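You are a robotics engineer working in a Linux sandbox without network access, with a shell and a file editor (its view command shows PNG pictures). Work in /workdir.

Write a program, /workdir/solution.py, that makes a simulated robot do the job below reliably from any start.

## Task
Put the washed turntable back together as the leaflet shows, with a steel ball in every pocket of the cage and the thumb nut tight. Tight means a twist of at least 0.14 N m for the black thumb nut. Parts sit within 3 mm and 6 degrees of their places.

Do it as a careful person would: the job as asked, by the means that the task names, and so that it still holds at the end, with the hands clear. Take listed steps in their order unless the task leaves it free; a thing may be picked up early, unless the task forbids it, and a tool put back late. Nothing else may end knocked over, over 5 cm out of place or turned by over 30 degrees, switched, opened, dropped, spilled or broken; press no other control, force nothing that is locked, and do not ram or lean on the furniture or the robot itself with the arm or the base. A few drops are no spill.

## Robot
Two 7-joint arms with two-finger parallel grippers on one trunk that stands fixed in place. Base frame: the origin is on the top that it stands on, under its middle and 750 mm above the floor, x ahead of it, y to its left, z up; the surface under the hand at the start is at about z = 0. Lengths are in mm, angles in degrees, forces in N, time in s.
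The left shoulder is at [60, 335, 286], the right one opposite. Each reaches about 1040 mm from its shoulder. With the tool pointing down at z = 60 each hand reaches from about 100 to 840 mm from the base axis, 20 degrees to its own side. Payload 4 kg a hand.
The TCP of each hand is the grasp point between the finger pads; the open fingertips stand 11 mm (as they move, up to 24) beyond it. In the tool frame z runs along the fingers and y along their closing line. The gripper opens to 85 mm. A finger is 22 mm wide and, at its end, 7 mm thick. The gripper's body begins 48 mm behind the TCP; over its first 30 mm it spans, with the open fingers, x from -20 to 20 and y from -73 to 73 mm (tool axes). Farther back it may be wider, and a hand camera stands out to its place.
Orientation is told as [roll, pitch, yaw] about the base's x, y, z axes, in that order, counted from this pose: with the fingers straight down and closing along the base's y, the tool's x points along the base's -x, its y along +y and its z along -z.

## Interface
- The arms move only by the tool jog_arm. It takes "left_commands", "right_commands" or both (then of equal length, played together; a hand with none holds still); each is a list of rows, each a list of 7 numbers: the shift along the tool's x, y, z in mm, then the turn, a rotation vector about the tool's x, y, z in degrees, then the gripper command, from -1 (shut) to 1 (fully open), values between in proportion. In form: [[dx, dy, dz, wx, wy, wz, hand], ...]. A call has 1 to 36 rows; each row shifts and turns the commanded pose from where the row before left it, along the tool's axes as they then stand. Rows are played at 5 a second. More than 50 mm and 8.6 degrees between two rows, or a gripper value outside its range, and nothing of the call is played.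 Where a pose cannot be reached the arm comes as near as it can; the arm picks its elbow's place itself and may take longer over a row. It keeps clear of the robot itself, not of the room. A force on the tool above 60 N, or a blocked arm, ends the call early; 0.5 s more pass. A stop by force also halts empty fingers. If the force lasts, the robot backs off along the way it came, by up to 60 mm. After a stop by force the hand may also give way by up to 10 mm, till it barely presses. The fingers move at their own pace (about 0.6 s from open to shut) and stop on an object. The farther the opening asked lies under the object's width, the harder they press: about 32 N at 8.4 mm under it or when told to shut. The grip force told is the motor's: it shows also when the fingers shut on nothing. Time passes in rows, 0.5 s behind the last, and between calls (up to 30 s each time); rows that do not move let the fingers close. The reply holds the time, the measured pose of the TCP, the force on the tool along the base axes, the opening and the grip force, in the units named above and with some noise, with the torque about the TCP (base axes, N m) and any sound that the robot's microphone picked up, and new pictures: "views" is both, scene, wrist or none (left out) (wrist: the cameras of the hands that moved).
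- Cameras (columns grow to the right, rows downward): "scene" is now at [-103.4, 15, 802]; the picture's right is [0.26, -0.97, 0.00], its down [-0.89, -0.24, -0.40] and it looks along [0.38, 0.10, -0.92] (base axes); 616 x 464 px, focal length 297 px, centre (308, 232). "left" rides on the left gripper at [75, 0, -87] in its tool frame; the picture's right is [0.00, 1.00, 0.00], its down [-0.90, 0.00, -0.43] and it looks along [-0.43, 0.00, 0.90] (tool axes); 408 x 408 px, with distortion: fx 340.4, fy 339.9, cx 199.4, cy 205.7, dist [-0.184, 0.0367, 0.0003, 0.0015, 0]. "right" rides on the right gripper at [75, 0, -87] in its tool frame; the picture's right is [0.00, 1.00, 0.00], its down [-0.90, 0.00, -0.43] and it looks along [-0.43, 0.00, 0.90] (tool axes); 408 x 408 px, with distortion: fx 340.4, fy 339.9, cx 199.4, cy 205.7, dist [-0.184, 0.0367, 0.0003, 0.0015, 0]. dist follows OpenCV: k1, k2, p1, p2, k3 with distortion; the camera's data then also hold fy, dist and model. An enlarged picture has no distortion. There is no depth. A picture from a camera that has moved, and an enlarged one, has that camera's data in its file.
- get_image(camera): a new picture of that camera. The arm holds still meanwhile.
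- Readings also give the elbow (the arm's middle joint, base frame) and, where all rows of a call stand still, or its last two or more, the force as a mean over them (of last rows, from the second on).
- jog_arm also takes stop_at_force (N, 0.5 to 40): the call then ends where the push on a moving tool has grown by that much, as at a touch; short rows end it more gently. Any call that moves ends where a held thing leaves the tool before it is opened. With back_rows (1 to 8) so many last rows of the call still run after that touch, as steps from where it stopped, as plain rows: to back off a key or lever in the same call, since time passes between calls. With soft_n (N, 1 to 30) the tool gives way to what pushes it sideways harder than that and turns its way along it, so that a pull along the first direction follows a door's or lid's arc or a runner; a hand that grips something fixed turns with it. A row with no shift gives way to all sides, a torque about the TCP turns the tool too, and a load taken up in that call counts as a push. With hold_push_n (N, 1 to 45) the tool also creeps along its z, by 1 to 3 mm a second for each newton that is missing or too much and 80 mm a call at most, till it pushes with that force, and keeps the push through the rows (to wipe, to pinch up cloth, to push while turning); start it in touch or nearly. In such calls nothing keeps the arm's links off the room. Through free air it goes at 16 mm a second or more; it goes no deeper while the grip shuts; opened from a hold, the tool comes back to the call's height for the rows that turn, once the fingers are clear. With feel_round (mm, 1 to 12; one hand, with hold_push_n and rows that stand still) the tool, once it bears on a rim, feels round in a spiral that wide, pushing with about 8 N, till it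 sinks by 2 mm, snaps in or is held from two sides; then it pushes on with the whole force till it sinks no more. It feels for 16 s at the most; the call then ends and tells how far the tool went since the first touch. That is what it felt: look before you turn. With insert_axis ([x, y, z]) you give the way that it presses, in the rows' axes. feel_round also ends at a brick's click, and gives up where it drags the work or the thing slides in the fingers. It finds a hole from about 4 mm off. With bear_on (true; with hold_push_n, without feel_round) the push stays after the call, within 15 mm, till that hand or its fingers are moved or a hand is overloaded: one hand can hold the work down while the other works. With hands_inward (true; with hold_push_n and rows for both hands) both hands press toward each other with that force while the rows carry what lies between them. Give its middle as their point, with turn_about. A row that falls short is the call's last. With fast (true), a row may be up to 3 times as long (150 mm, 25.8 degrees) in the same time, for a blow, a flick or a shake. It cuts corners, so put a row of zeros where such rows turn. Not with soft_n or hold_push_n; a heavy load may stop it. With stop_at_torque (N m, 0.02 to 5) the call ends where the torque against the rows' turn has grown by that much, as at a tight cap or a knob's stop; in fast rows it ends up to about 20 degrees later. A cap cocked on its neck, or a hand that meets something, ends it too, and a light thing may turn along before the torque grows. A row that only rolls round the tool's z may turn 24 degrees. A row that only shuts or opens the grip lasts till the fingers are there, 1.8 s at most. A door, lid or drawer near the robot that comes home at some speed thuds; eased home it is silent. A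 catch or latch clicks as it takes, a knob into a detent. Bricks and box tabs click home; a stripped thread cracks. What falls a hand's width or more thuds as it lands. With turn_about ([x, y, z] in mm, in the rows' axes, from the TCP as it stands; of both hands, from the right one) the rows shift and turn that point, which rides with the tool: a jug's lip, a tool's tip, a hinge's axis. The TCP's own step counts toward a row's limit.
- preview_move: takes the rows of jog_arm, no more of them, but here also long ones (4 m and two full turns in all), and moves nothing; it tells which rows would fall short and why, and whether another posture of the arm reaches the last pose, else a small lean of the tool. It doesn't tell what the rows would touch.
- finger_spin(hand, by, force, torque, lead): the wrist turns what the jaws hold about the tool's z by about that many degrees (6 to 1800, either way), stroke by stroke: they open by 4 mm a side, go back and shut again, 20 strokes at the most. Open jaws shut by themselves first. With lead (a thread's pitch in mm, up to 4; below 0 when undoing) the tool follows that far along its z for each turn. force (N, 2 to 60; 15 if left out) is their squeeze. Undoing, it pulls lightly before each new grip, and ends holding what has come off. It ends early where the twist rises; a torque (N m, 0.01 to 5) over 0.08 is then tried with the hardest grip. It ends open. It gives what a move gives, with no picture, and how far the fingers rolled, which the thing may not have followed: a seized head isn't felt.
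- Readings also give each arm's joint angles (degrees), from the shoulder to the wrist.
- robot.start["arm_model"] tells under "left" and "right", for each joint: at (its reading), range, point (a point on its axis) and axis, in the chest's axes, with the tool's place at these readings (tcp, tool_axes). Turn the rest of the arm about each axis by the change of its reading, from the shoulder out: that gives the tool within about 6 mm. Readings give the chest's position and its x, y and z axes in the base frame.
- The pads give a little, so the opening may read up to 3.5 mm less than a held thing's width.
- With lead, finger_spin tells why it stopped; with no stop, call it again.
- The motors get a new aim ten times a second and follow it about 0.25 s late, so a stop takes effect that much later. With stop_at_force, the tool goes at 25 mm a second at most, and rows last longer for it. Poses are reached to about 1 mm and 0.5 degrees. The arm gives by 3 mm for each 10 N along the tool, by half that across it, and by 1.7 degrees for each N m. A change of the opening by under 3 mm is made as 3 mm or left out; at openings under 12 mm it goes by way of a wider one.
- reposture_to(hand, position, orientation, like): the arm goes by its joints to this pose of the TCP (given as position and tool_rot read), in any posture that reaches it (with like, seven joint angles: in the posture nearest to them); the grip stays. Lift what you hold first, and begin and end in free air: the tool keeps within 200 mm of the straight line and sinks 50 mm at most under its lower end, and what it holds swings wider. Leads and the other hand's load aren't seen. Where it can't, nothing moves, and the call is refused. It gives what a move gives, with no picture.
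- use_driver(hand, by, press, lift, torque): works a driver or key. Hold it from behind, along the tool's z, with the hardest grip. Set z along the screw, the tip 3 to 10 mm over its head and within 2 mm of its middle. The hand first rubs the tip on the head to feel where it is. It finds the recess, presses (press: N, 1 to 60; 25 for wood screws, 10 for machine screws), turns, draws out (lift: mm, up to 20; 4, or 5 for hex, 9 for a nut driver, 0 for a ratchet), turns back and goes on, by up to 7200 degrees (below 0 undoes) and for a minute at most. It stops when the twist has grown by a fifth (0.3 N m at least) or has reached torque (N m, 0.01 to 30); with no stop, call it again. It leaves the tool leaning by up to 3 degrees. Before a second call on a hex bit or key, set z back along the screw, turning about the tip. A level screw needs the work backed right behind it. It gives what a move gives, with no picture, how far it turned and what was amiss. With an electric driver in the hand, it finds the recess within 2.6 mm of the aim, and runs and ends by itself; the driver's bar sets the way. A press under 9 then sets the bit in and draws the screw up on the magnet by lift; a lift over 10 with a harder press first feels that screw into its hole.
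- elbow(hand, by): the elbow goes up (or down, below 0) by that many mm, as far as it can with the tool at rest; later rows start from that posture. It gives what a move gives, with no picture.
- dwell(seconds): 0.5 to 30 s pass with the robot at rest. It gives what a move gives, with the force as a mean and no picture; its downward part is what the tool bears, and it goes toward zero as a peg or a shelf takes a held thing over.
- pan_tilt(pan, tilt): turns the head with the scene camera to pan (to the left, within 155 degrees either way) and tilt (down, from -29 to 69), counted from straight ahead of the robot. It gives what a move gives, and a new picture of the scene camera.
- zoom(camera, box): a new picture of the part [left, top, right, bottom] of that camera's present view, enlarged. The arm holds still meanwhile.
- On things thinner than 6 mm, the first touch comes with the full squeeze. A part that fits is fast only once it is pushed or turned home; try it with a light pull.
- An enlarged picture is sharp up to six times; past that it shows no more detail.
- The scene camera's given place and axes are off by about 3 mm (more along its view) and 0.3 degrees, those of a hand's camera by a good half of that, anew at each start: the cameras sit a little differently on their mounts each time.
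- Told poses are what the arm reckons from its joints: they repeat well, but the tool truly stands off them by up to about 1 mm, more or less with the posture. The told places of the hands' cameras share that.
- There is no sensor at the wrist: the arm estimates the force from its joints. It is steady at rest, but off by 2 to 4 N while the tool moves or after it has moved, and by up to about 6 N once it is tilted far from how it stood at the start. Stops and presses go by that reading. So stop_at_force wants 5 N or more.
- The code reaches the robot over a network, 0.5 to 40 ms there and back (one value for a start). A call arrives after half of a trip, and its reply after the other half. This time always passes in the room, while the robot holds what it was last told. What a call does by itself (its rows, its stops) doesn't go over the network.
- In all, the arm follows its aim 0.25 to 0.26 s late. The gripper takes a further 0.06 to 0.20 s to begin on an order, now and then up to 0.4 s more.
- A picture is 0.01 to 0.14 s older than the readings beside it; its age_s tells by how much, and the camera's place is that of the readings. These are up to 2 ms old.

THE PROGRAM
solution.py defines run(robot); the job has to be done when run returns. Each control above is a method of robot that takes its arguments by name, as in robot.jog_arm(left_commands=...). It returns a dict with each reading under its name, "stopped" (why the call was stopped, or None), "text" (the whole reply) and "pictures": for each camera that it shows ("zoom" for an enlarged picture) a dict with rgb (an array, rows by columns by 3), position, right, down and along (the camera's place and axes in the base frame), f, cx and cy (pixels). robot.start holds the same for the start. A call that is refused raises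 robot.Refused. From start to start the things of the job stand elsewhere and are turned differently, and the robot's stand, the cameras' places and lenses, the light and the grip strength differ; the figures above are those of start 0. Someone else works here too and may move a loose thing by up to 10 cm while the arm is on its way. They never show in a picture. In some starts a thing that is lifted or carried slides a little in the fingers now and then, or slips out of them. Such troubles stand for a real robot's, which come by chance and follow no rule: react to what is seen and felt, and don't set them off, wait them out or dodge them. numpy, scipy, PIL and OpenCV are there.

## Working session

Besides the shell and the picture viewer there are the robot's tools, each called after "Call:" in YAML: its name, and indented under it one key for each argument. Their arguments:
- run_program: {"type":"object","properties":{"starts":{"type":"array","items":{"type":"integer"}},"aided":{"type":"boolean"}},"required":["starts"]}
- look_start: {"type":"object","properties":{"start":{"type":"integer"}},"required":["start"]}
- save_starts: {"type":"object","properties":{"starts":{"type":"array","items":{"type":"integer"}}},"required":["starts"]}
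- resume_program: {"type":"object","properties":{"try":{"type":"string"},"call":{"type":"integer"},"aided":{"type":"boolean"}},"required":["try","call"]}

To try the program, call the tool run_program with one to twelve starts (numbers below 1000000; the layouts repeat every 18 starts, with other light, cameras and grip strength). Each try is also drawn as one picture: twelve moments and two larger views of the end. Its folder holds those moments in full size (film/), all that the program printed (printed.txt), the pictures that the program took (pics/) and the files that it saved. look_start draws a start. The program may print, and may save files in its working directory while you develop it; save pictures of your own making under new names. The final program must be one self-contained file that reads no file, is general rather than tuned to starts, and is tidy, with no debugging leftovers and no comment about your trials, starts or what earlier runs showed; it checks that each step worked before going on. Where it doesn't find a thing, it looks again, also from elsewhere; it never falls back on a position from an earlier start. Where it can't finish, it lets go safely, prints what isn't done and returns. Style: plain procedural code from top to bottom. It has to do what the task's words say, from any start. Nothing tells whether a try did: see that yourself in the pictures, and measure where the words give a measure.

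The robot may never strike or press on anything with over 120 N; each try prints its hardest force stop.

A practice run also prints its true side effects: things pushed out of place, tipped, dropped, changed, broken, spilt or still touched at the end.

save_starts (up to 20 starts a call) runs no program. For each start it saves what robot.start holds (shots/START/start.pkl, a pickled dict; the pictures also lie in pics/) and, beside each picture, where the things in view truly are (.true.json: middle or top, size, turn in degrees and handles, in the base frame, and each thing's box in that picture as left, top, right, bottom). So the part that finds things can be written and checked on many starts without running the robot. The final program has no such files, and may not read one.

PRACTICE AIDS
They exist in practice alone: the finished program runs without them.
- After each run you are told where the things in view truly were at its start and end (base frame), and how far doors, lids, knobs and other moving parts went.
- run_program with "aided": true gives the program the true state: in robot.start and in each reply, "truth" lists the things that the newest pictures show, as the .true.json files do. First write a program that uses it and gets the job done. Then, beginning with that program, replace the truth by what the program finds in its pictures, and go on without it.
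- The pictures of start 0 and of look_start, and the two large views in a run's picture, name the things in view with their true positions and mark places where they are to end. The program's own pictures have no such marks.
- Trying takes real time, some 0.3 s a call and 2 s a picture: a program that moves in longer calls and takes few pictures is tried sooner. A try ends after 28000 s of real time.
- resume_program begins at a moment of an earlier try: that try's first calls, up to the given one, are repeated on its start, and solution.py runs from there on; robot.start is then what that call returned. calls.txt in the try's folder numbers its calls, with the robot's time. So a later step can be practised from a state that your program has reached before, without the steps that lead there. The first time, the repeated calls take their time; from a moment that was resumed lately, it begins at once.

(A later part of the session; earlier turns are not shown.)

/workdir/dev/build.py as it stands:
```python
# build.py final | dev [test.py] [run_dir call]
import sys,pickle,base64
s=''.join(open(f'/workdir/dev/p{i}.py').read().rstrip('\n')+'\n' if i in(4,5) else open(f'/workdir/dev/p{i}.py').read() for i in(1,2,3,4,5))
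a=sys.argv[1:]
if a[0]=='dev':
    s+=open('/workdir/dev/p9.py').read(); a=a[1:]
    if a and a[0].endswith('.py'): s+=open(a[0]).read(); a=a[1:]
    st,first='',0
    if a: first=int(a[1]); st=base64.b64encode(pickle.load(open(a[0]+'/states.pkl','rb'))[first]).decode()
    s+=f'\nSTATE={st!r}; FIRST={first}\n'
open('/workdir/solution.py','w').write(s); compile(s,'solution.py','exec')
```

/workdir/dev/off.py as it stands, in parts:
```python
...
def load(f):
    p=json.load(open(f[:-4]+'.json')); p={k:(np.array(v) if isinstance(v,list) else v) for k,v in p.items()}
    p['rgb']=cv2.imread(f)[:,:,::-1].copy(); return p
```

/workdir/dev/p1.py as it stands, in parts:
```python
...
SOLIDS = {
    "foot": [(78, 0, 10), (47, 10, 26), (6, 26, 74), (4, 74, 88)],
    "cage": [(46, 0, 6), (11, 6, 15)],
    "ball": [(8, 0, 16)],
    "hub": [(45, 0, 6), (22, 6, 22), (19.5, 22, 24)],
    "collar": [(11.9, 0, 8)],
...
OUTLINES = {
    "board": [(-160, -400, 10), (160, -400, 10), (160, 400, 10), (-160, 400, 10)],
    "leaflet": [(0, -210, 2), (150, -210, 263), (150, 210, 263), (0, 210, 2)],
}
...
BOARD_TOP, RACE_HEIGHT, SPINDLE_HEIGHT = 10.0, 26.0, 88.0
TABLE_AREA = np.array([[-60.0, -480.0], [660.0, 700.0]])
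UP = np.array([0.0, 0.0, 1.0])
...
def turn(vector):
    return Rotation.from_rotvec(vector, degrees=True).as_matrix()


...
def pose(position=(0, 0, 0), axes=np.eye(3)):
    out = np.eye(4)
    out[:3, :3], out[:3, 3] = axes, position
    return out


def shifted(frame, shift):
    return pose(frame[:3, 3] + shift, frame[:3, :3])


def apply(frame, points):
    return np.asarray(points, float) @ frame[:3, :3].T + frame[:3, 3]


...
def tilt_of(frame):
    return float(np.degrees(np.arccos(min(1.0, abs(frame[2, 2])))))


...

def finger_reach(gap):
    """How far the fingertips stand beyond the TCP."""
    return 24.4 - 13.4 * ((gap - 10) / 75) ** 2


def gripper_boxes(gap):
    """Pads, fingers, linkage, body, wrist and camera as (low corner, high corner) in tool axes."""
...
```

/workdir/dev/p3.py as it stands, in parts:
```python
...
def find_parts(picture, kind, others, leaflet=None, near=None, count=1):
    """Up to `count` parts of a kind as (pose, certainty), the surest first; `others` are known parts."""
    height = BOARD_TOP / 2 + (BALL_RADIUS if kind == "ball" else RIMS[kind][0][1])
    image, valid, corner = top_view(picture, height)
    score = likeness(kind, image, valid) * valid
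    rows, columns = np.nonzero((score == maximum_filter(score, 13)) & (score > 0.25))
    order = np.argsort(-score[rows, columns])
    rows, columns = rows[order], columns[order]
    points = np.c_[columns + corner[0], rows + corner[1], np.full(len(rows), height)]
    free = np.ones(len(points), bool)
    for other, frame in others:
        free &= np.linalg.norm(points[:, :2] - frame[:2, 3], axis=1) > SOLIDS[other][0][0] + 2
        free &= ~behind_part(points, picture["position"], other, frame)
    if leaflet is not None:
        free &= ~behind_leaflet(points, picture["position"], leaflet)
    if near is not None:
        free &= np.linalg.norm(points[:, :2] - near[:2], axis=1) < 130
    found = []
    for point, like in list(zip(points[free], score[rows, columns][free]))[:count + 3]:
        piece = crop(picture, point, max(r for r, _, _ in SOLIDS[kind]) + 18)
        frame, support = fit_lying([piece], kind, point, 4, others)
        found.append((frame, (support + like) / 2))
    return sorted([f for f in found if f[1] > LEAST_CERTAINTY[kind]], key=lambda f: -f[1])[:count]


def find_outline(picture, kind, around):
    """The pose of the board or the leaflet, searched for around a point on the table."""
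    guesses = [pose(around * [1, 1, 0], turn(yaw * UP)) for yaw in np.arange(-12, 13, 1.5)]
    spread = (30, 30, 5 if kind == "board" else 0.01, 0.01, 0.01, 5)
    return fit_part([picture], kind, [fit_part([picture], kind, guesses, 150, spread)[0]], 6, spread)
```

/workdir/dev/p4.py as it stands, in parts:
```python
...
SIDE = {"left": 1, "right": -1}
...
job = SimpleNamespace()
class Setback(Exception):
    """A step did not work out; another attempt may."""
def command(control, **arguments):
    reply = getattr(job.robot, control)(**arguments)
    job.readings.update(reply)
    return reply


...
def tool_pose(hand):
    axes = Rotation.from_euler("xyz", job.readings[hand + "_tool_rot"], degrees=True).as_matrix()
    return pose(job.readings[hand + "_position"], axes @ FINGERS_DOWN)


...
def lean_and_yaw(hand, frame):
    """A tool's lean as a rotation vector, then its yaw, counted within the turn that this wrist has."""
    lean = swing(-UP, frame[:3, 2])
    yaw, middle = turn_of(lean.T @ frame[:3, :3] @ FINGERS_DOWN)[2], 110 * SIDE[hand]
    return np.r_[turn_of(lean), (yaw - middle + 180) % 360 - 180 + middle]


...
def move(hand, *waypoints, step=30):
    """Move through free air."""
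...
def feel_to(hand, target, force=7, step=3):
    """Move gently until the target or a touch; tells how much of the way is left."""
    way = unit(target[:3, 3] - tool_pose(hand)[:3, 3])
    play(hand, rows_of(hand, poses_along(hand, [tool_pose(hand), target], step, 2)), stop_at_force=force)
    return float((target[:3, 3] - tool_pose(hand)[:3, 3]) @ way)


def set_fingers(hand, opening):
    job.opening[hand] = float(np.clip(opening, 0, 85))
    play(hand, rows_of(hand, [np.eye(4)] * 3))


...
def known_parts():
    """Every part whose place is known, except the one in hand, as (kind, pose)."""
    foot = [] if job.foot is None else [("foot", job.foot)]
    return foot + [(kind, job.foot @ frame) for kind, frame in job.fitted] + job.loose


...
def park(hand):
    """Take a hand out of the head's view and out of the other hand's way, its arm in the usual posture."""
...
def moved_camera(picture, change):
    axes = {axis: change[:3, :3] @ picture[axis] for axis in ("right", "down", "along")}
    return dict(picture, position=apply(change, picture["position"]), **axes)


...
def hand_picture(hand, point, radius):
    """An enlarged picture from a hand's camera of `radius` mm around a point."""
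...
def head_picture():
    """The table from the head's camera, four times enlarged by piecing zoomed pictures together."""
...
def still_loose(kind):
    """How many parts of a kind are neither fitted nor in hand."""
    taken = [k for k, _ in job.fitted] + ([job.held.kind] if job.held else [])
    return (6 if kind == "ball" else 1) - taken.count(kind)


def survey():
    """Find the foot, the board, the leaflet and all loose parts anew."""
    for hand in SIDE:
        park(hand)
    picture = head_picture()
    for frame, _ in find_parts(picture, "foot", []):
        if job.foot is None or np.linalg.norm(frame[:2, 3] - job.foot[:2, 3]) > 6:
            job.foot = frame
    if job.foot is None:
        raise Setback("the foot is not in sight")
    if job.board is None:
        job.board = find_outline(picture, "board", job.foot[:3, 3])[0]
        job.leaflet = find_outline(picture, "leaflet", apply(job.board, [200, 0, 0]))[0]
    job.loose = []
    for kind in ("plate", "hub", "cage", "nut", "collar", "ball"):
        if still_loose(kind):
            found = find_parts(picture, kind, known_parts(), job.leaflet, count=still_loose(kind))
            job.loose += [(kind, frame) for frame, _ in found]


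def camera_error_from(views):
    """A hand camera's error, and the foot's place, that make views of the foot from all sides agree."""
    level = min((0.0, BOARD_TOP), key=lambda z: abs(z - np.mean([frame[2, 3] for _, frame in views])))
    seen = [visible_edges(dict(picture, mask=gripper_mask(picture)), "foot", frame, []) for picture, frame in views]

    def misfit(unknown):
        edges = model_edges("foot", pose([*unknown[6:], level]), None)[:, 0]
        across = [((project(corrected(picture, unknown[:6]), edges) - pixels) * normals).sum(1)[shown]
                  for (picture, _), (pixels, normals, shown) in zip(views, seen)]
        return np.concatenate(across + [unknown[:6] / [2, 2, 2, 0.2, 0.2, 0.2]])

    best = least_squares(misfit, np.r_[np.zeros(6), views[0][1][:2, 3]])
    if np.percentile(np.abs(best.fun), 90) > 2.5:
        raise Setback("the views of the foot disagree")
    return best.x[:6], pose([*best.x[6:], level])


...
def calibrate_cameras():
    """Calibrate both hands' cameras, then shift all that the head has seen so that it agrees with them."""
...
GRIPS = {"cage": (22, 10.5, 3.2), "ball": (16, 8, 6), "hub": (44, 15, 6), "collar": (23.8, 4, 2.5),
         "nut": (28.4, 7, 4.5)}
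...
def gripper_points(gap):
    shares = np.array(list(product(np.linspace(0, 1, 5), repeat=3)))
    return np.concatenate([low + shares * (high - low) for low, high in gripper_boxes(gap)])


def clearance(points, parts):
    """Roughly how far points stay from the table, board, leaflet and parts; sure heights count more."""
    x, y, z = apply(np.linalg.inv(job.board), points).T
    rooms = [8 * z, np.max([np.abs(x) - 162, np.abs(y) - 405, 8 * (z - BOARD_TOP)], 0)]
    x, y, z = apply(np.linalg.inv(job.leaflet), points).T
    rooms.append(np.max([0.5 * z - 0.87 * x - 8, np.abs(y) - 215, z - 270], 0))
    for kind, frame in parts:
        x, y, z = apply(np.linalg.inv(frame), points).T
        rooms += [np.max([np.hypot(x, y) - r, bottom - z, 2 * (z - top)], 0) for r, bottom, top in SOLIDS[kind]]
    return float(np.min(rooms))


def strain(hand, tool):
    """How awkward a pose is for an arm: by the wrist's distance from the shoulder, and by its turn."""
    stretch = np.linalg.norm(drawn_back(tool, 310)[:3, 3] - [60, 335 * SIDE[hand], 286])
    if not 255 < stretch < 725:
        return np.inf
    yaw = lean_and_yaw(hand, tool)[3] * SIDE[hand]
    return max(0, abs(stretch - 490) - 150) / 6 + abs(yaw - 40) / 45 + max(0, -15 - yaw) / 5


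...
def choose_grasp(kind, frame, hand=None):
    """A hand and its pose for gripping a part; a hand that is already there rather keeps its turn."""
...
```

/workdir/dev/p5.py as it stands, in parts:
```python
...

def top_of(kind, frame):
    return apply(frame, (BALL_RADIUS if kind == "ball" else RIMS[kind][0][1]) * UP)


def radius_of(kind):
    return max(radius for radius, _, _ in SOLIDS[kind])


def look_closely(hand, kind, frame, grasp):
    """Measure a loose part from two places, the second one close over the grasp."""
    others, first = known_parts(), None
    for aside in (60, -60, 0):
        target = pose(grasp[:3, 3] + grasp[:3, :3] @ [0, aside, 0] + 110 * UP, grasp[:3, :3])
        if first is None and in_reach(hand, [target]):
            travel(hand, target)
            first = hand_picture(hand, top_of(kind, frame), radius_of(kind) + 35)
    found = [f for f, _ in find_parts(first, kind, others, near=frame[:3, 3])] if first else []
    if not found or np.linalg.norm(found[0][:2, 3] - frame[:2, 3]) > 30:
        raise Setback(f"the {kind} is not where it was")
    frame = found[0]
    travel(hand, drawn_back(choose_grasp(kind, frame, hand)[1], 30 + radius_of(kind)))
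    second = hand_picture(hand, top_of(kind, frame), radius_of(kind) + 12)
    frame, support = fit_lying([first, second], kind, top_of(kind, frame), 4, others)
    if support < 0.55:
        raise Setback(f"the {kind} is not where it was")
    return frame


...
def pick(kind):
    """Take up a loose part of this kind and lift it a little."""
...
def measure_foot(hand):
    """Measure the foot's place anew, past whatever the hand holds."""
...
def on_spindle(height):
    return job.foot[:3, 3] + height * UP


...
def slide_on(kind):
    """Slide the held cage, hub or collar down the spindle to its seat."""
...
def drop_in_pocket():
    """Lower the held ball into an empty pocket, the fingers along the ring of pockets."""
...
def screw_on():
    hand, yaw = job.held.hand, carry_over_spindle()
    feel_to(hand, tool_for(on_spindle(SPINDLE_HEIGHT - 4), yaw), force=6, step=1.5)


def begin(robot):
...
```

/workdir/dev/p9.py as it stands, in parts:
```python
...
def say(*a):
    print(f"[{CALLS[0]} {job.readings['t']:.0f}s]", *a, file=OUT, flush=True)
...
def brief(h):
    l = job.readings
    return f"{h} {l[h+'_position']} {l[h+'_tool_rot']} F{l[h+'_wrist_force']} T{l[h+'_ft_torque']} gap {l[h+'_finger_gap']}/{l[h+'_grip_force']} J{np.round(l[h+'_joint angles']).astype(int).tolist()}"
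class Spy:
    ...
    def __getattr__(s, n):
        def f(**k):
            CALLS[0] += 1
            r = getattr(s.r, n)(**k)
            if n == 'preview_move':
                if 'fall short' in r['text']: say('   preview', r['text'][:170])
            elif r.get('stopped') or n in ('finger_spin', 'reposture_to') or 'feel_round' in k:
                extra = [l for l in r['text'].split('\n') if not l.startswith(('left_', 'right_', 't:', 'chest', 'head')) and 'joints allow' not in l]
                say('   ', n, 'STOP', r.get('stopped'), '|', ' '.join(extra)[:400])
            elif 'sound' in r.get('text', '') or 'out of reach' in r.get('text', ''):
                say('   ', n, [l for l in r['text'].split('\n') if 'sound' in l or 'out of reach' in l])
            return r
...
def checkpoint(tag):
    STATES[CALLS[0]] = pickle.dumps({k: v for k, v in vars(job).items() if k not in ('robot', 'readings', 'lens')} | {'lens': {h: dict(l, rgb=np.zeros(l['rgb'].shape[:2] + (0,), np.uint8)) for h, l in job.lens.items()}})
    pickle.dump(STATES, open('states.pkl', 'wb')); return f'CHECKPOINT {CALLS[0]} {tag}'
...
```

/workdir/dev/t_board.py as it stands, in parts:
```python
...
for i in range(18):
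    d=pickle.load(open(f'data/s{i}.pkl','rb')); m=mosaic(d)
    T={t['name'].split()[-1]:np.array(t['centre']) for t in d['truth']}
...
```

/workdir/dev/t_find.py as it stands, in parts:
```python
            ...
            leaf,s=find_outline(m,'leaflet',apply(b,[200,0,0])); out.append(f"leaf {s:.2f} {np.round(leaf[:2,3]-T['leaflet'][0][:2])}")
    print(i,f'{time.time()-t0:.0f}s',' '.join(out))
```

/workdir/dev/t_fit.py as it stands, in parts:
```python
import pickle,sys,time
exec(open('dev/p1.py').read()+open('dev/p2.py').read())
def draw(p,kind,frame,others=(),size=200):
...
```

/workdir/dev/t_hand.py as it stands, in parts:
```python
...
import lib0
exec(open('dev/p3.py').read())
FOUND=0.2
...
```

```bash
cd /workdir && python3 - <<'E'
s=open('dev/p4.py').read()
a=s.index('def survey():'); b=s.index('def camera_error_from')
s=s[:a]+'''def off_board(points):
    """How far points lie beside the board; below zero over it."""
    return (np.abs(apply(np.linalg.inv(job.board), points)[..., :2]) - OUTLINES["board"][2][:2]).max(-1)


def at_rest(kind, frame, eye):
    """A part seen from afar, slid along the line of sight onto the board or, beside it, the table."""
    sight = top_of(kind, frame) - eye
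    on_board, on_table = (shifted(frame, sight * (level - frame[2, 3]) / sight[2]) for level in (BOARD_TOP, 0))
    if tilt_of(frame) > 1:
        return frame
    return on_board if off_board(on_board[:3, 3]) < 0.6 * radius_of(kind) else on_table


def survey():
    """Find the foot and all loose parts anew, and the first time the board and the leaflet as well."""
    for hand in SIDE:
        park(hand)
    picture = head_picture()
    if job.board is None:
        board, support = find_outline(picture, "board", np.r_[TABLE_AREA.mean(0), 0])
        if support < 0.4:
            raise Setback("the board is not in sight")
        job.head_error = -board[2, 3] * UP
        picture, job.board = moved_camera(picture, pose(job.head_error)), shifted(board, job.head_error)
        job.leaflet = find_outline(picture, "leaflet", apply(job.board, [200, 0, 0]))[0]
    for frame, _ in find_parts(picture, "foot", []):
        frame = at_rest("foot", pose(frame[:3, 3]), picture["position"])
        if job.foot is None or np.linalg.norm(frame[:2, 3] - job.foot[:2, 3]) > 5:
            job.foot = frame
    if job.foot is None:
        raise Setback("the foot is not in sight")
    job.loose = []
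    for kind in ("plate", "hub", "cage", "nut", "collar", "ball"):
        if still_loose(kind):
            found = find_parts(picture, kind, known_parts(), job.leaflet, count=still_loose(kind))
            job.loose += [(kind, at_rest(kind, frame, picture["position"])) for frame, _ in found]


'''+s[b:]
s=s.replace('''    level = min((0.0, BOARD_TOP), key=lambda z: abs(z - np.mean([frame[2, 3] for _, frame in views])))
''','''    level = job.foot[2, 3]
''')
s=s.replace('''    x, y, z = apply(np.linalg.inv(job.board), points).T
    rooms = [8 * z, np.max([np.abs(x) - 162, np.abs(y) - 405, 8 * (z - BOARD_TOP)], 0)]
''','''    rooms = [8 * points[:, 2], np.maximum(off_board(points) + 1, 8 * (points[:, 2] - BOARD_TOP))]
''').replace('0.5 * z - 0.87 * x - 8','0.5 * z - 0.87 * x')
open('dev/p4.py','w').write(s)
s=open('dev/p5.py').read()
a=s.index('def top_of'); b=s.index('def look_closely')
helpers=s[a:b]; s=s[:a]+s[b:]
open('dev/p5.py','w').write(s)
s=open('dev/p1.py').read()
s=s.replace('def finger_reach',helpers+'def finger_reach')
open('dev/p1.py','w').write(s)
s=open('dev/p3.py').read()
s=s.replace('max(r for r, _, _ in SOLIDS[kind]) + 18','radius_of(kind) + 18')
open('dev/p3.py','w').write(s)
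E
cat > dev/t_plan.py <<'E'
# offline grasp planning with true poses, no previews
import pickle,time,sys
exec(''.join(open(f'dev/p{i}.py').read() for i in(1,2,3,4,5)))
route_to=lambda *a:True
np.set_printoptions(precision=0,suppress=True)
for i in range(18):
    d=pickle.load(open(f'data/s{i}.pkl','rb')); parts=[]; job.fitted=[]
    for t in d['truth']:
        k=t['name'].split()[-1]; c=np.array(t['centre'])
        if k=='board': job.board=pose([*c[:2],0])
        elif k=='leaflet': job.leaflet=pose([c[0]-96,c[1],0])
        else:
            R=turn([0,-t['tilt'],0]) if k!='ball' else np.eye(3); h={'foot':44,'cage':7.5,'ball':8,'hub':12,'collar':4,'nut':7,'plate':27}[k]
            f=pose(c-R@[0,0,h],R)
            if tilt_of(f)==0: f[2,3]=round(f[2,3]/10)*10
            if k=='foot': job.foot=f
            else: parts.append((k,f))
    out=[];t0=time.time()
    for k,f in parts:
        if k=='plate': continue
        job.loose=[p for p in parts if p[1] is not f]
        try:
            h,g=choose_grasp(k,f); loc=np.linalg.inv(g)@f; w,hh,dep=GRIPS[k]
            room=clearance(apply(g,np.concatenate([gripper_points(w),gripper_points(w+13)])),known_parts())
            m=apply(loc,hh*UP); sh=dep-(finger_reach(w)-m[2])
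            if tilt_of(g)>1 or room<11 or sh>.1 or abs(m[0])>.1 or h=='left': out.append(f"{k}{f[:3,3]}:{h[0]} yaw{lean_and_yaw(h,g)[3]:.0f} t{tilt_of(g):.0f}/{tilt_of(loc):.0f} room{room:.0f} sh{sh:.0f} off{m[0]:.0f}".replace('.',''))
        except Setback: out.append(f'{k}{f[:3,3]} FAIL')
    print(i,f'{time.time()-t0:.0f}s','; '.join(out))
E
python3 dev/t_plan.py
```

```text
0 3s cage[415 243  10]:l yaw45 t0/0 room41 sh0 off-0; collar[  52 -116    0]:l yaw45 t0/0 room12 sh0 off-0; nut[ 325 -283   10]:l yaw45 t0/0 room20 sh0 off-0; ball[ 200 -171   10]:l yaw75 t0/0 room15 sh0 off0; ball[ 196 -135   10]:l yaw75 t0/0 room15 sh0 off0; ball[ 240 -228   10]:l yaw45 t0/0 room16 sh0 off0
1 4s ball[ 289 -189   10]:l yaw45 t0/0 room11 sh0 off0; ball[ 324 -181   10]:l yaw45 t0/0 room11 sh0 off0; nut[ 541 -124    0]:r yaw15 t0/0 room2 sh0 off0
2 3s cage[169 230   7]:r yaw-45 t8/0 room30 sh-0 off-0; collar[ 255 -128   10]:l yaw45 t0/0 room12 sh0 off0; nut[158 -37   0]:l yaw30 t0/0 room15 sh0 off0
3 3s cage[194 345  10]:r yaw-45 t12/0 room24 sh0 off-0; ball[469 272  10]:l yaw45 t0/0 room16 sh0 off0; ball[426 310  10]:l yaw45 t0/0 room16 sh0 off0; ball[ 154 -125    0]:l yaw45 t0/0 room16 sh0 off0; hub[316 -23  12]:r yaw-45 t3/0 room53 sh-0 off0; collar[ 283 -132   10]:l yaw45 t0/0 room12 sh0 off0; nut[ 257 -193   10]:l yaw45 t0/0 room20 sh0 off-0
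4 4s cage[180 287   8]:r yaw-45 t9/0 room27 sh-0 off0; ball[378 295  10]:l yaw45 t0/0 room16 sh0 off0; ball[ 265 -196   10]:l yaw45 t0/0 room16 sh0 off-0; nut[ 194 -148    9]:l yaw0 t28/12 room8 sh1 off-0
5 3s ball[ 161 -143    0]:l yaw45 t0/0 room13 sh0 off-0; nut[177  -9   0]:r yaw0 t0/0 room9 sh0 off0
6 4s cage[194 307  10]:r yaw-45 t12/0 room24 sh-0 off-0; ball[ 572 -115    0]:r yaw-285 t12/12 room8 sh1 off0; collar[ 199 -129   10]:l yaw45 t0/0 room12 sh0 off0; ball[ 276 -132   10]:l yaw45 t0/0 room16 sh0 off-0; ball[ 246 -192   10]:l yaw45 t0/0 room16 sh0 off0
7 3s collar[ 277 -148   10]:l yaw45 t0/0 room12 sh0 off0
8 3s cage[185 200   8]:r yaw-45 t10/0 room24 sh0 off-0; hub[ 156 -103    5]:l yaw45 t7/0 room40 sh-0 off0; collar[ 250 -261   10]:l yaw45 t0/0 room12 sh0 off-0; ball[249 193  10]:r yaw-15 t0/0 room11 sh0 off5; ball[ 271 -142   10]:l yaw45 t0/0 room16 sh0 off0
9 4s ball[478 225  10]:l yaw45 t0/0 room16 sh0 off0; nut[193  51   8]:r yaw0 t34/0 room11 sh3 off-0; ball[ 228 -143   10]:l yaw45 t0/0 room16 sh0 off0; ball[140 -47   0]:l yaw45 t0/0 room16 sh0 off0
10 4s cage[124 172   8]:r yaw-45 t10/0 room25 sh-0 off-0; ball[ 483 -169    0]:r yaw15 t0/0 room11 sh0 off0; ball[ 245 -132   10]:l yaw45 t0/0 room16 sh0 off-0; ball[153 -34  10]:l yaw45 t0/0 room16 sh0 off0; hub[ 109 -129    6]:l yaw45 t8/0 room38 sh0 off-0
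11 4s cage[440 324  10]:l yaw45 t0/0 room39 sh0 off0; ball[ 300 -153   10]:l yaw45 t0/0 room16 sh0 off0; ball[405 -70  10]:r yaw-105 t0/0 room6 sh0 off5; collar[ 344 -201   10]:l yaw45 t0/0 room12 sh0 off0; ball[ 201 -186   10]:l yaw45 t0/0 room16 sh0 off-0
12 3s hub[ 172 -123    6]:l yaw45 t8/0 room34 sh0 off-0; nut[ 256 -175   10]:l yaw45 t0/0 room20 sh0 off0
13 4s cage[215 387  10]:r yaw-90 t12/12 room59 sh2 off-0; ball[ 311 -185   10]:l yaw45 t0/0 room16 sh0 off0; nut[ 178 -149    0]:l yaw0 t0/0 room8 sh0 off0; ball[ 257 -132   10]:l yaw45 t0/0 room16 sh0 off-0; ball[163 -82   0]:l yaw30 t0/0 room13 sh0 off0
14 4s ball[423 -73  10]:r yaw-90 t0/0 room6 sh0 off5; collar[ 247 -166   10]:l yaw45 t0/0 room12 sh0 off0; nut[ 539 -150    0]:r yaw0 t0/0 room10 sh0 off0; ball[200 -62  10]:l yaw45 t0/0 room16 sh0 off0; ball[ 204 -189   10]:l yaw45 t0/0 room16 sh0 off0
15 3s ball[ 276 -200   10]:l yaw45 t0/0 room16 sh0 off-0; ball[187 -68  10]:l yaw45 t0/0 room16 sh0 off0; collar[ 324 -170   10]:l yaw45 t0/0 room12 sh0 off0
16 4s ball[ 230 -143   10]:l yaw-15 t0/0 room11 sh0 off0; ball[ 538 -118    0]:r yaw15 t0/0 room3 sh0 off0; ball[ 204 -124   10]:l yaw-15 t0/0 room11 sh0 off0; nut[ 273 -150   10]:l yaw30 t0/0 room15 sh0 off0
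17 4s collar[ 313 -207   10]:l yaw45 t0/0 room12 sh0 off0; nut[ 232 -127   10]:l yaw45 t0/0 room13 sh0 off-0; ball[185 -11   0]:r yaw0 t0/0 room6 sh0 off-5; ball[ 271 -121   10]:l yaw30 t0/0 room12 sh0 off-0; ball[ 199 -189   10]:l yaw45 t0/0 room16 sh0 off-0
```

```bash
cd /workdir && python3 - <<'E'
s=open('dev/p4.py').read()
s=s.replace('''    return np.concatenate([low + shares * (high - low) for low, high in gripper_boxes(gap)])
''','''    points = np.array([low + shares * (high - low) for low, high in gripper_boxes(gap)])
    wrist = points[1, :, :2]
    wrist *= wrist.max() / np.maximum(np.linalg.norm(wrist, axis=1, keepdims=True), wrist.max())
    return np.concatenate(points)
''').replace('abs(stretch - 490) - 150','abs(stretch - 470) - 170').replace('np.abs(y) - 215','np.abs(y) - 212')
open('dev/p4.py','w').write(s)
E
python3 dev/t_plan.py | grep -o "[a-z]*\[ *5[0-9][0-9][^;]*"; python3 dev/build.py dev
```

```text
nut[ 541 -124    0]:r yaw15 t12/12 room7 sh1 off0
ball[ 572 -115    0]:r yaw-270 t12/12 room13 sh2 off0
nut[ 539 -150    0]:r yaw0 t0/0 room10 sh0 off0
ball[ 538 -118    0]:r yaw15 t0/0 room3 sh0 off0
```

Call:
run_program:
  starts: [15]

```text
start 15: the program ran to its end; ended at 101 s after 84 calls; force stops 0; side effects: none; picture: runs/010_start15/film.png
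truly, at the start (base frame, mm): turntable foot middle [346.0, 49.0, 54.0], turned -90.0 degrees; yellow ball cage middle [198.0, 289.0, 17.0], turned 54.0 degrees; steel ball middle [276.0, -200.0, 18.0], turned 29.0 degrees; steel ball middle [435.0, -288.0, 18.0], turned -70.0 degrees; steel ball middle [187.0, -68.0, 18.0], turned -12.0 degrees; steel ball middle [505.0, -192.0, 18.0], turned -114.0 degrees; steel ball middle [357.0, -287.0, 18.0], turned -170.0 degrees; turntable hub middle [411.0, -111.0, 22.0], turned -90.0 degrees; brass collar middle [324.0, -170.0, 14.0], turned 177.0 degrees; white turntable plate middle [391.0, 405.0, 37.0], turned 88.0 degrees; black thumb nut middle [452.0, -238.0, 17.0], turned -95.0 degrees; turntable leaflet middle [620.0, 30.0, 133.0], turned -90.0 degrees; turntable ware board middle [346.0, 49.0, 6.0], turned -90.0 degrees
truly, at the end (base frame, mm): turntable foot middle [346.0, 49.0, 54.0], turned -90.0 degrees; yellow ball cage middle [346.0, 48.0, 43.0], turned 89.0 degrees; steel ball middle [435.0, -288.0, 18.0], turned -70.0 degrees; steel ball middle [187.0, -68.0, 18.0], turned -12.0 degrees; steel ball middle [505.0, -192.0, 18.0], turned -114.0 degrees; steel ball middle [357.0, -287.0, 18.0], turned -170.0 degrees; turntable hub middle [411.0, -111.0, 22.0], turned -90.0 degrees; brass collar middle [324.0, -170.0, 14.0], turned 177.0 degrees; white turntable plate middle [391.0, 405.0, 37.0], turned 88.0 degrees; black thumb nut middle [452.0, -238.0, 17.0], turned -95.0 degrees; turntable leaflet middle [620.0, 30.0, 133.0], turned -90.0 degrees; turntable ware board middle [346.0, 49.0, 6.0], turned -90.0 degrees
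SETBACK no hand can get there
```

```bash
cd /workdir && cut -c1-250 runs/010_start15/trace.txt | sed -n '13,70p'
```

```text
[43 66s] calibrate_cameras head [ 0.8 -6.4 -0.6] CHECKPOINT 43 cal
[44 66s]    preview right hand would fall short: row 12 (row 12: the arm would meet the other arm; short by 9.0 mm and 1.0 degrees; another posture of the arm reaches the last pose)
[45 66s]    preview right hand would fall short: row 20 (row 20: the arm would meet the other arm; short by 10.0 mm and 1.0 degrees; another posture of the arm reaches the last pose)
[46 66s]    preview right hand would fall short: row 12 (row 12: the arm would meet the other arm; short by 21.0 mm and 2.0 degrees; no clear posture reaches the last pose from here; it does
[47 66s]    preview right hand would fall short: row 20 (row 20: the arm would meet the other arm; short by 20.0 mm and 2.0 degrees; no clear posture reaches the last pose from here; it does
[48 66s]    preview right hand would fall short: row 12 (row 12: the arm would meet the other arm; short by 7.0 mm and 1.0 degrees; another posture of the arm reaches the last pose)
[49 66s]    preview right hand would fall short: row 20 (row 20: the arm would meet the other arm; short by 7.0 mm and 1.0 degrees; another posture of the arm reaches the last pose)
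[50 66s]    preview right hand would fall short: row 12 (row 12: the arm would meet the other arm; short by 21.0 mm and 1.0 degrees; no clear posture reaches the last pose from here; it does
[51 66s]    preview right hand would fall short: row 20 (row 20: the arm would meet the other arm; short by 21.0 mm and 1.0 degrees; no clear posture reaches the last pose from here; it does
[52 66s] choose right [197.6 289.4  41.4] [  0.  -0.   0. -75.]
[57 69s] choose right [197.8 289.4  41.4] [ -0.   0.   0. -75.]
[60 73s] look_closely cage [198.  289.4  10. ] t0.0 moved [ 0.4  0.  -0. ]
[61 73s] choose right [198.  289.4  41.3] [  0.   0.   0. -75.]
[63 77s] settle err [ 0.2 -0.  -0.2]
[64 79s] feel_to left 0.1 err [-0.1 -0.3  0.1] right [197.9, 289.1, 41.4] [-0.1, 0.2, -74.9] F[-0.1, -1.6, 2.5] T[0.51, 0.09, -0.14] gap 35.2/0.1 J[61, 66, -42, 60, 41, 68, 6]
[67 82s]   fit measure_in_hand cage [198.1 289.9  28. ] t0.2 s0.96 moved [ 0.4  0.4 -0.4]
[67 82s] measure_in_hand cage [ 0.5  0.5 31.9] axis [0.4 0. ] gap 22.0
[67 82s] pick CHECKPOINT 67 pick('cage',)
[68 82s] choose right [346.6  48.1 139.9] [  0.3   0.3   0.  -40. ]
[71 86s]   fit measure_in_hand cage [345.9  48.  108. ] t0.3 s0.91 moved [ 0.6 -0.1  0.2]
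[71 86s] measure_in_hand cage [-0.1  0.8 31.7] axis [0.5 0.1] gap 22.0
[72 86s]   fit measure_foot foot [346.7  49.   10. ] t0.0 s0.94 moved [ 0.3  0.  -0. ]
[76 89s] settle err [0.6 0.1 0.8]
[77 94s] feel_to left 0.4 err [-0.2  0.5  0.4] right [346.1, 48.7, 67.6] [-0.2, 0.5, -40.4] F[2.2, -1.7, 4.1] T[0.22, 0.21, 0.04] gap 22.0/40.5 J[22, 52, -53, 98, 49, 56, 46]
[79 96s] slide_on CHECKPOINT 79 slide_on('cage',)
[80 96s] choose right [ 435.5 -287.3   36.3] [ -0.  -0.   0. -45.]
[84 101s] choose SETBACK no hand can get there
[84 101s] look_closely SETBACK no hand can get there
[84 101s] pick SETBACK no hand can get there
```

```bash
cd /workdir && python3 - <<'E'
s=open('dev/p5.py').read()
s=s.replace('''    frame = found[0]
''','''    frame = at_rest(kind, found[0], first["position"])
''')
open('dev/p5.py','w').write(s)
s=open('dev/p9.py').read()
s=s.replace("say('   preview', r['text'][:170])","say('   preview', r['text'].split('(',1)[1][:75])")
open('dev/p9.py','w').write(s)
E
python3 dev/build.py dev runs/010_start15 79
```

```text
(no output)
```

Call:
resume_program:
  try: "010_start15"
  call: 79

```text
start 15: the program ran to its end; ended at 143 s after 41 calls; force stops 0; side effects: none; picture: runs/011_start15/film.png
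truly, at the start (base frame, mm): turntable foot middle [346.0, 49.0, 54.0], turned -90.0 degrees; yellow ball cage middle [198.0, 289.0, 17.0], turned 54.0 degrees; steel ball middle [276.0, -200.0, 18.0], turned 29.0 degrees; steel ball middle [435.0, -288.0, 18.0], turned -70.0 degrees; steel ball middle [187.0, -68.0, 18.0], turned -12.0 degrees; steel ball middle [505.0, -192.0, 18.0], turned -114.0 degrees; steel ball middle [357.0, -287.0, 18.0], turned -170.0 degrees; turntable hub middle [411.0, -111.0, 22.0], turned -90.0 degrees; brass collar middle [324.0, -170.0, 14.0], turned 177.0 degrees; white turntable plate middle [391.0, 405.0, 37.0], turned 88.0 degrees; black thumb nut middle [452.0, -238.0, 17.0], turned -95.0 degrees; turntable leaflet middle [620.0, 30.0, 133.0], turned -90.0 degrees; turntable ware board middle [346.0, 49.0, 6.0], turned -90.0 degrees
truly, at the end (base frame, mm): turntable foot middle [346.0, 49.0, 54.0], turned -90.0 degrees; yellow ball cage middle [346.0, 48.0, 43.0], turned 89.0 degrees; steel ball middle [187.0, -68.0, 18.0], turned -12.0 degrees; steel ball middle [505.0, -192.0, 18.0], turned -114.0 degrees; turntable hub middle [411.0, -111.0, 22.0], turned -90.0 degrees; brass collar middle [324.0, -170.0, 14.0], turned 177.0 degrees; white turntable plate middle [391.0, 405.0, 37.0], turned 88.0 degrees; black thumb nut middle [452.0, -238.0, 17.0], turned -95.0 degrees; turntable ware board middle [346.0, 49.0, 6.0], turned -90.0 degrees; turntable leaflet middle [620.0, 30.0, 133.0], turned -90.0 degrees
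SETBACK no cage is in sight
```

```bash
cd /workdir && cat > dev/x1.py <<'E'
def test(robot):
    begin(robot)
    if job.board is None:
        survey(); calibrate_cameras()
    for kind in (["cage"] + 6 * ["ball"] + ["hub", "collar", "nut"])[len(job.fitted):]:
        if not job.held: pick(kind)
        if kind == "ball": drop_in_pocket()
        elif kind == "nut": screw_on()
        else: slide_on(kind)
E
python3 dev/build.py dev dev/x1.py runs/010_start15 79
```

```text
(no output)
```

Call:
resume_program:
  try: "010_start15"
  call: 79

```text
start 15: the program ran to its end; ended at 337 s after 311 calls; force stops 0; side effects: tt nut is still touched; picture: runs/012_start15/film.png
truly, at the start (base frame, mm): turntable foot middle [346.0, 49.0, 54.0], turned -90.0 degrees; yellow ball cage middle [198.0, 289.0, 17.0], turned 54.0 degrees; steel ball middle [276.0, -200.0, 18.0], turned 29.0 degrees; steel ball middle [435.0, -288.0, 18.0], turned -70.0 degrees; steel ball middle [187.0, -68.0, 18.0], turned -12.0 degrees; steel ball middle [505.0, -192.0, 18.0], turned -114.0 degrees; steel ball middle [357.0, -287.0, 18.0], turned -170.0 degrees; turntable hub middle [411.0, -111.0, 22.0], turned -90.0 degrees; brass collar middle [324.0, -170.0, 14.0], turned 177.0 degrees; white turntable plate middle [391.0, 405.0, 37.0], turned 88.0 degrees; black thumb nut middle [452.0, -238.0, 17.0], turned -95.0 degrees; turntable leaflet middle [620.0, 30.0, 133.0], turned -90.0 degrees; turntable ware board middle [346.0, 49.0, 6.0], turned -90.0 degrees
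truly, at the end (base frame, mm): turntable foot middle [346.0, 49.0, 54.0], turned -90.0 degrees; yellow ball cage middle [346.0, 49.0, 43.0], turned 88.0 degrees; turntable hub middle [346.0, 48.0, 64.0], turned -86.0 degrees; brass collar middle [346.0, 48.0, 80.0], turned -178.0 degrees; white turntable plate middle [391.0, 405.0, 37.0], turned 88.0 degrees; black thumb nut middle [346.0, 49.0, 101.0], turned -90.0 degrees; turntable ware board middle [346.0, 49.0, 6.0], turned -90.0 degrees; turntable leaflet middle [620.0, 30.0, 133.0], turned -90.0 degrees
```

```bash
cd /workdir && cut -c1-200 runs/012_start15/trace.txt | grep -v "choose\|CHECKP" | (head -32; echo ...; tail -42); grep CHECKP runs/012_start15/trace.txt | tail -7
```

```text
[88 104s] look_closely ball [ 435.6 -287.8   10.1] t0.0 moved [ 0.1 -0.4  0.1]
[92 107s] settle err [-0.1 -0.2  0.1]
[93 110s] feel_to left -0.9 err [-0.3 -0.4 -0.9] right [435.3, -288.2, 35.5] [-0.1, -0.1, -44.9] F[0.5, -1.1, 1.6] T[0.34, 0.13, -0.08] gap 28.8/0.0 J[-29, 50, -54, 118, 60, 46, 72]
[96 112s]   fit measure_in_hand ball [ 435.2 -286.8   28.4] t0.1 s0.85 moved [-0.3  0.8 -0.1]
[96 112s] measure_in_hand ball [ 0.9  0.4 25.4] axis [0.3 0.2] gap 16.0
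[100 116s]   fit measure_foot foot [346.4  49.1  10. ] t0.0 s0.96 moved [-0.3  0.1 -0. ]
[101 116s]   fit measure_cage cage [346.   50.2  36.2] t0.0 s0.87 moved [-0.3  1.2  0.2]
[102 116s]   fit measure_in_hand ball [349.1  81.1  85.7] t0.7 s0.86 moved [0.  0.  0.1]
[102 116s] measure_in_hand ball [ 0.9  0.4 25.4] axis [0.3 0.2] gap 16.0
[103 118s] settle err [-0.3  0.   0. ]
[104 119s] feel_to left -0.3 err [ 0.4 -0.4 -0.3] right [347.0, 80.9, 67.7] [-0.1, 0.2, -90.4] F[0.7, -1.1, 1.9] T[0.2, 0.14, -0.09] gap 16.0/26.1 J[30, 50, -43, 92, 40, 54, 2]
[116 128s] look_closely ball [ 357.5 -287.     9.9] t0.0 moved [-0.1 -0.7 -0.1]
[122 134s] settle err [ 0.2 -0.8 -0.1]
[123 136s] feel_to left 0.7 err [-0.6 -0.1  0.7] right [356.9, -287.1, 36.9] [-0.1, 0.2, -44.9] F[1.5, -1.3, 2.0] T[0.28, 0.03, 0.07] gap 28.8/0.2 J[-30, 45, -55, 132, 66, 40, 60]
[126 138s]   fit measure_in_hand ball [ 357.4 -286.6   27.6] t0.0 s0.81 moved [ 0.7  0.9 -0. ]
[126 138s] measure_in_hand ball [-0.3  1.2 27. ] axis [ 0.2 -0.1] gap 16.0
[130 142s]   fit measure_foot foot [346.4  48.8  10. ] t0.0 s0.96 moved [ 0.  -0.2  0. ]
[131 142s]   fit measure_cage cage [345.3  49.9  36.2] t0.1 s0.90 moved [-0.8 -0.1  0. ]
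[132 142s]   fit measure_in_hand ball [320.4  67.6  85.5] t0.5 s0.86 moved [-0.3 -0.8  0.1]
[132 142s] measure_in_hand ball [-0.5  0.4 27. ] axis [ 0.2 -0.1] gap 16.0
[136 146s] settle err [-0.2  0.2 -0.5]
[137 147s] feel_to left -0.3 err [ 0.  -0.  -0.3] right [317.3, 66.4, 67.7] [0.1, 0.3, -31.2] F[1.8, -1.6, 3.3] T[0.31, 0.41, -0.11] gap 16.0/33.1 J[24, 54, -58, 98, 53, 59, 48]
[149 156s] look_closely ball [187.4 -67.4   9.9] t0.0 moved [ 0.1  0.8 -0.1]
[155 161s] settle err [ 0.2 -0.3 -0.1]
[156 163s] feel_to left 0.0 err [0.  0.6 0.1] right [187.4, -66.8, 36.3] [0.0, -0.1, -45.1] F[0.2, -1.7, 1.9] T[0.32, 0.01, -0.06] gap 28.8/0.0 J[31, 40, -46, 134, 62, 32, 7]
[159 165s]   fit measure_in_hand ball [188.  -66.8  27.4] t0.0 s0.83 moved [ 0.3  0.7 -0. ]
[159 165s] measure_in_hand ball [-0.1  0.7 26.4] axis [-0.1  0. ] gap 16.0
[163 169s]   fit measure_foot foot [346.7  48.7   9.9] t0.0 s0.96 moved [ 0.3 -0.1 -0.1]
[164 169s]   fit measure_cage cage [346.6  48.7  35.5] t0.1 s0.92 moved [ 1.1 -1.1 -0.6]
[165 169s]   fit measure_in_hand ball [318.4  35.1  87. ] t0.3 s0.86 moved [ 0.3  0.6 -0. ]
[165 169s] measure_in_hand ball [ 0.4  0.3 26.4] axis [-0.1 -0. ] gap 16.0
[169 173s] settle err [-0.6 -0.3  0.4]
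...
ow 13: the arm would meet the other arm; short by 47.0 mm and 0.0 degrees;
[278 239s] look_closely ball [ 275.8 -199.7    9.9] t0.0 moved [ 1.5  1.2 -0.1]
[284 244s] settle err [ 0.7 -0.6  0.5]
[285 246s] feel_to left -0.1 err [-0.6  0.1 -0. ] right [275.2, -199.6, 36.2] [-0.1, -0.1, -45.0] F[0.9, -1.5, 4.5] T[0.37, 0.09, -0.08] gap 29.6/0.1 J[-5, 40, -50, 141, 72, 32, 28]
[288 249s]   fit measure_in_hand ball [ 275.5 -198.7   27. ] t0.1 s0.82 moved [ 0.2  1.  -0. ]
[288 249s] measure_in_hand ball [ 0.1  0.9 26.7] axis [0.1 0.1] gap 16.0
[292 252s]   fit measure_foot foot [346.7  48.6  10. ] t0.0 s0.96 moved [ 0.4 -0.6  0. ]
[293 252s]   fit measure_cage cage [346.7  48.8  35.9] t0.1 s0.90 moved [0.5 0.3 0.1]
[294 252s]   fit measure_in_hand ball [375.7  64.4  86.5] t0.2 s0.83 moved [-0.   0.4  0. ]
[294 252s] measure_in_hand ball [ 0.3  0.5 26.6] axis [0.1 0.1] gap 16.0
[298 256s] settle err [ 0.3 -0.2 -1. ]
[299 257s] feel_to left -0.3 err [ 0.5  0.7 -0.3] right [375.2, 64.4, 67.4] [-0.2, 0.0, -151.8] F[0.4, -2.6, 2.5] T[0.51, 0.03, 0.03] gap 16.0/28.6 J[33, 47, -31, 92, 29, 50, -47]
[311 266s] look_closely hub [ 410.9 -111.     9.6] t0.0 moved [ 0.1 -0.  -0.4]
[314 269s] settle err [-0.1 -0.1 -0.2]
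[315 271s] feel_to left 0.5 err [ 0.6 -0.7  0.5] right [411.6, -111.7, 40.7] [0.0, 0.1, -45.0] F[0.1, -1.7, 4.3] T[0.41, 0.06, -0.15] gap 56.8/0.1 J[-3, 52, -54, 111, 57, 50, 52]
[318 273s]   fit measure_in_hand hub [ 411.8 -110.8   28. ] t0.2 s0.93 moved [0.6 0.5 0. ]
[318 273s] measure_in_hand hub [ 0.5  0.8 31.1] axis [-0.1 -0. ] gap 43.2
[322 276s]   fit measure_in_hand hub [346.9  50.1 107.7] t0.4 s0.84 moved [0.3 0.1 0. ]
[322 276s] measure_in_hand hub [ 0.3  1.  31.1] axis [-0.1 -0.1] gap 43.2
[323 276s]   fit measure_foot foot [346.5  49.2  10. ] t0.0 s0.94 moved [-0.3  0.5 -0. ]
[327 279s] settle err [-0.7 -0.4  0.3]
[328 283s] feel_to left 0.3 err [-0.  -0.1  0.3] right [346.0, 48.2, 82.9] [0.1, -0.3, -40.4] F[0.6, -2.3, 3.4] T[0.58, 0.23, -0.09] gap 43.2/33.2 J[20, 52, -57, 97, 51, 60, 44]
[339 292s] look_closely collar [ 324.1 -169.9   10. ] t0.0 moved [ 0.1 -0.1  0. ]
[345 298s] settle err [-0.1  0.4 -0.1]
[346 300s] feel_to left -0.1 err [ 0.1  0.7 -0.1] right [324.2, -169.2, 35.4] [-0.3, 0.1, -45.3] F[0.2, -0.6, 0.2] T[0.27, -0.03, 0.01] gap 36.4/0.1 J[-6, 45, -53, 130, 64, 38, 39]
[349 302s]   fit measure_in_hand collar [ 324.6 -169.    28.7] t1.4 s0.91 moved [ 0.1  0.7 -0.1]
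[349 302s] measure_in_hand collar [ 0.   0.5 25.4] axis [-1.6  0.2] gap 24.0
[353 305s]   fit measure_in_hand collar [346.7  49.4 107.4] t0.5 s0.95 moved [-0.1  0.   0.1]
[353 305s] measure_in_hand collar [ 0.1  0.5 25.2] axis [-1.5  0.7] gap 24.0
[354 305s]   fit measure_foot foot [346.3  49.1  10. ] t0.0 s0.93 moved [-0.2 -0.1 -0. ]
[358 308s] settle err [-0.3 -0.7 -0.6]
[359 310s] feel_to left 0.3 err [-0.   0.   0.3] right [345.3, 48.9, 101.0] [0.7, -1.5, -40.0] F[-0.5, -0.6, 5.8] T[0.3, 0.09, -0.12] gap 24.0/33.9 J[20, 50, -58, 97, 50, 62, 44]
[370 319s] look_closely nut [ 452.5 -237.9   10. ] t0.0 moved [ 0.2 -0.4 -0. ]
[376 324s] settle err [-0.1 -0.4  0.7]
[377 326s] feel_to left 0.0 err [0.3 0.  0. ] right [452.8, -237.9, 36.1] [0.1, 0.0, -44.9] F[0.6, -1.5, 2.8] T[0.43, 0.13, -0.07] gap 41.6/0.1 J[-23, 53, -56, 113, 60, 50, 67]
[380 329s]   fit measure_in_hand nut [ 452.3 -237.4   28.1] t1.1 s0.89 moved [ 0.   0.9 -0.2]
[380 329s] measure_in_hand nut [ 0.6  0.6 26.2] axis [-1.2  0.4] gap 28.8
[384 332s]   fit measure_in_hand nut [346.6  49.4 107.1] t0.4 s0.85 moved [ 0.3 -0.3  0.2]
[384 332s] measure_in_hand nut [ 0.2  0.6 26.1] axis [-0.9  0.4] gap 28.8
[385 332s]   fit measure_foot foot [346.3  49.2   9.9] t0.0 s0.94 moved [ 0.   0.1 -0.1]
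[389 335s] settle err [ 0.1 -0.4  0.8]
[390 337s] feel_to left -0.3 err [-0.1  0.2 -0.3] right [345.6, 49.0, 119.8] [0.4, -0.7, -40.3] F[1.5, -3.2, 1.1] T[0.46, 0.29, -0.02] gap 28.8/32.8 J[19, 50, -60, 96, 48, 64, 46]
[302 260s] drop_in_pocket CHECKPOINT 302 drop_in_pocket()
[318 273s] pick CHECKPOINT 318 pick('hub',)
[330 286s] slide_on CHECKPOINT 330 slide_on('hub',)
[349 302s] pick CHECKPOINT 349 pick('collar',)
[361 313s] slide_on CHECKPOINT 361 slide_on('collar',)
[380 329s] pick CHECKPOINT 380 pick('nut',)
[390 337s] screw_on CHECKPOINT 390 screw_on()
```

View /workdir/runs/012_start15/film.png

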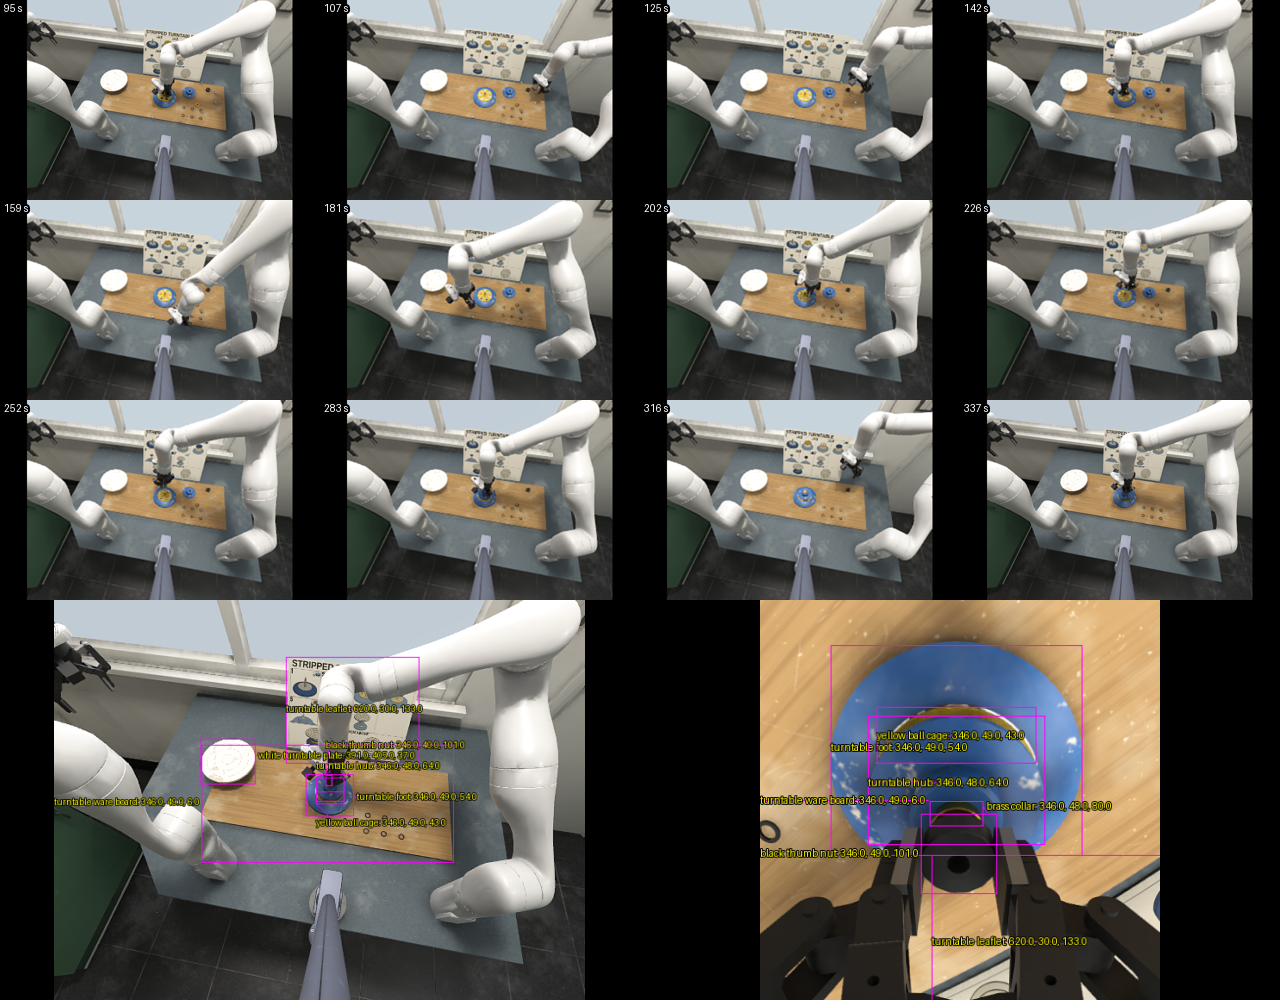

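```bash
cd /workdir && cat > dev/x2.py <<'E'
def test(robot):
    begin(robot); h='right'
    feel_to(h, shifted(tool_pose(h), -6*UP), force=6, step=1)
    checkpoint('touch')
    for i in range(4):
        r=command('finger_spin',hand=h,by=1200,lead=1.25,torque=0.25,force=15)
        say(brief(h), {k:v for k,v in r.items() if not k.startswith(('left_','right_','chest','head','text'))})
        hand_picture(h,on_spindle(80),40)
        if r['stopped'] or 'twist' in r['text']: break
    set_fingers(h,45); move(h,shifted(tool_pose(h),40*UP)); measure_foot(h); hand_picture(h,on_spindle(80),25)
    say(checkpoint('end'))
E
python3 dev/build.py dev dev/x2.py runs/012_start15 390
```

```text
(no output)
```

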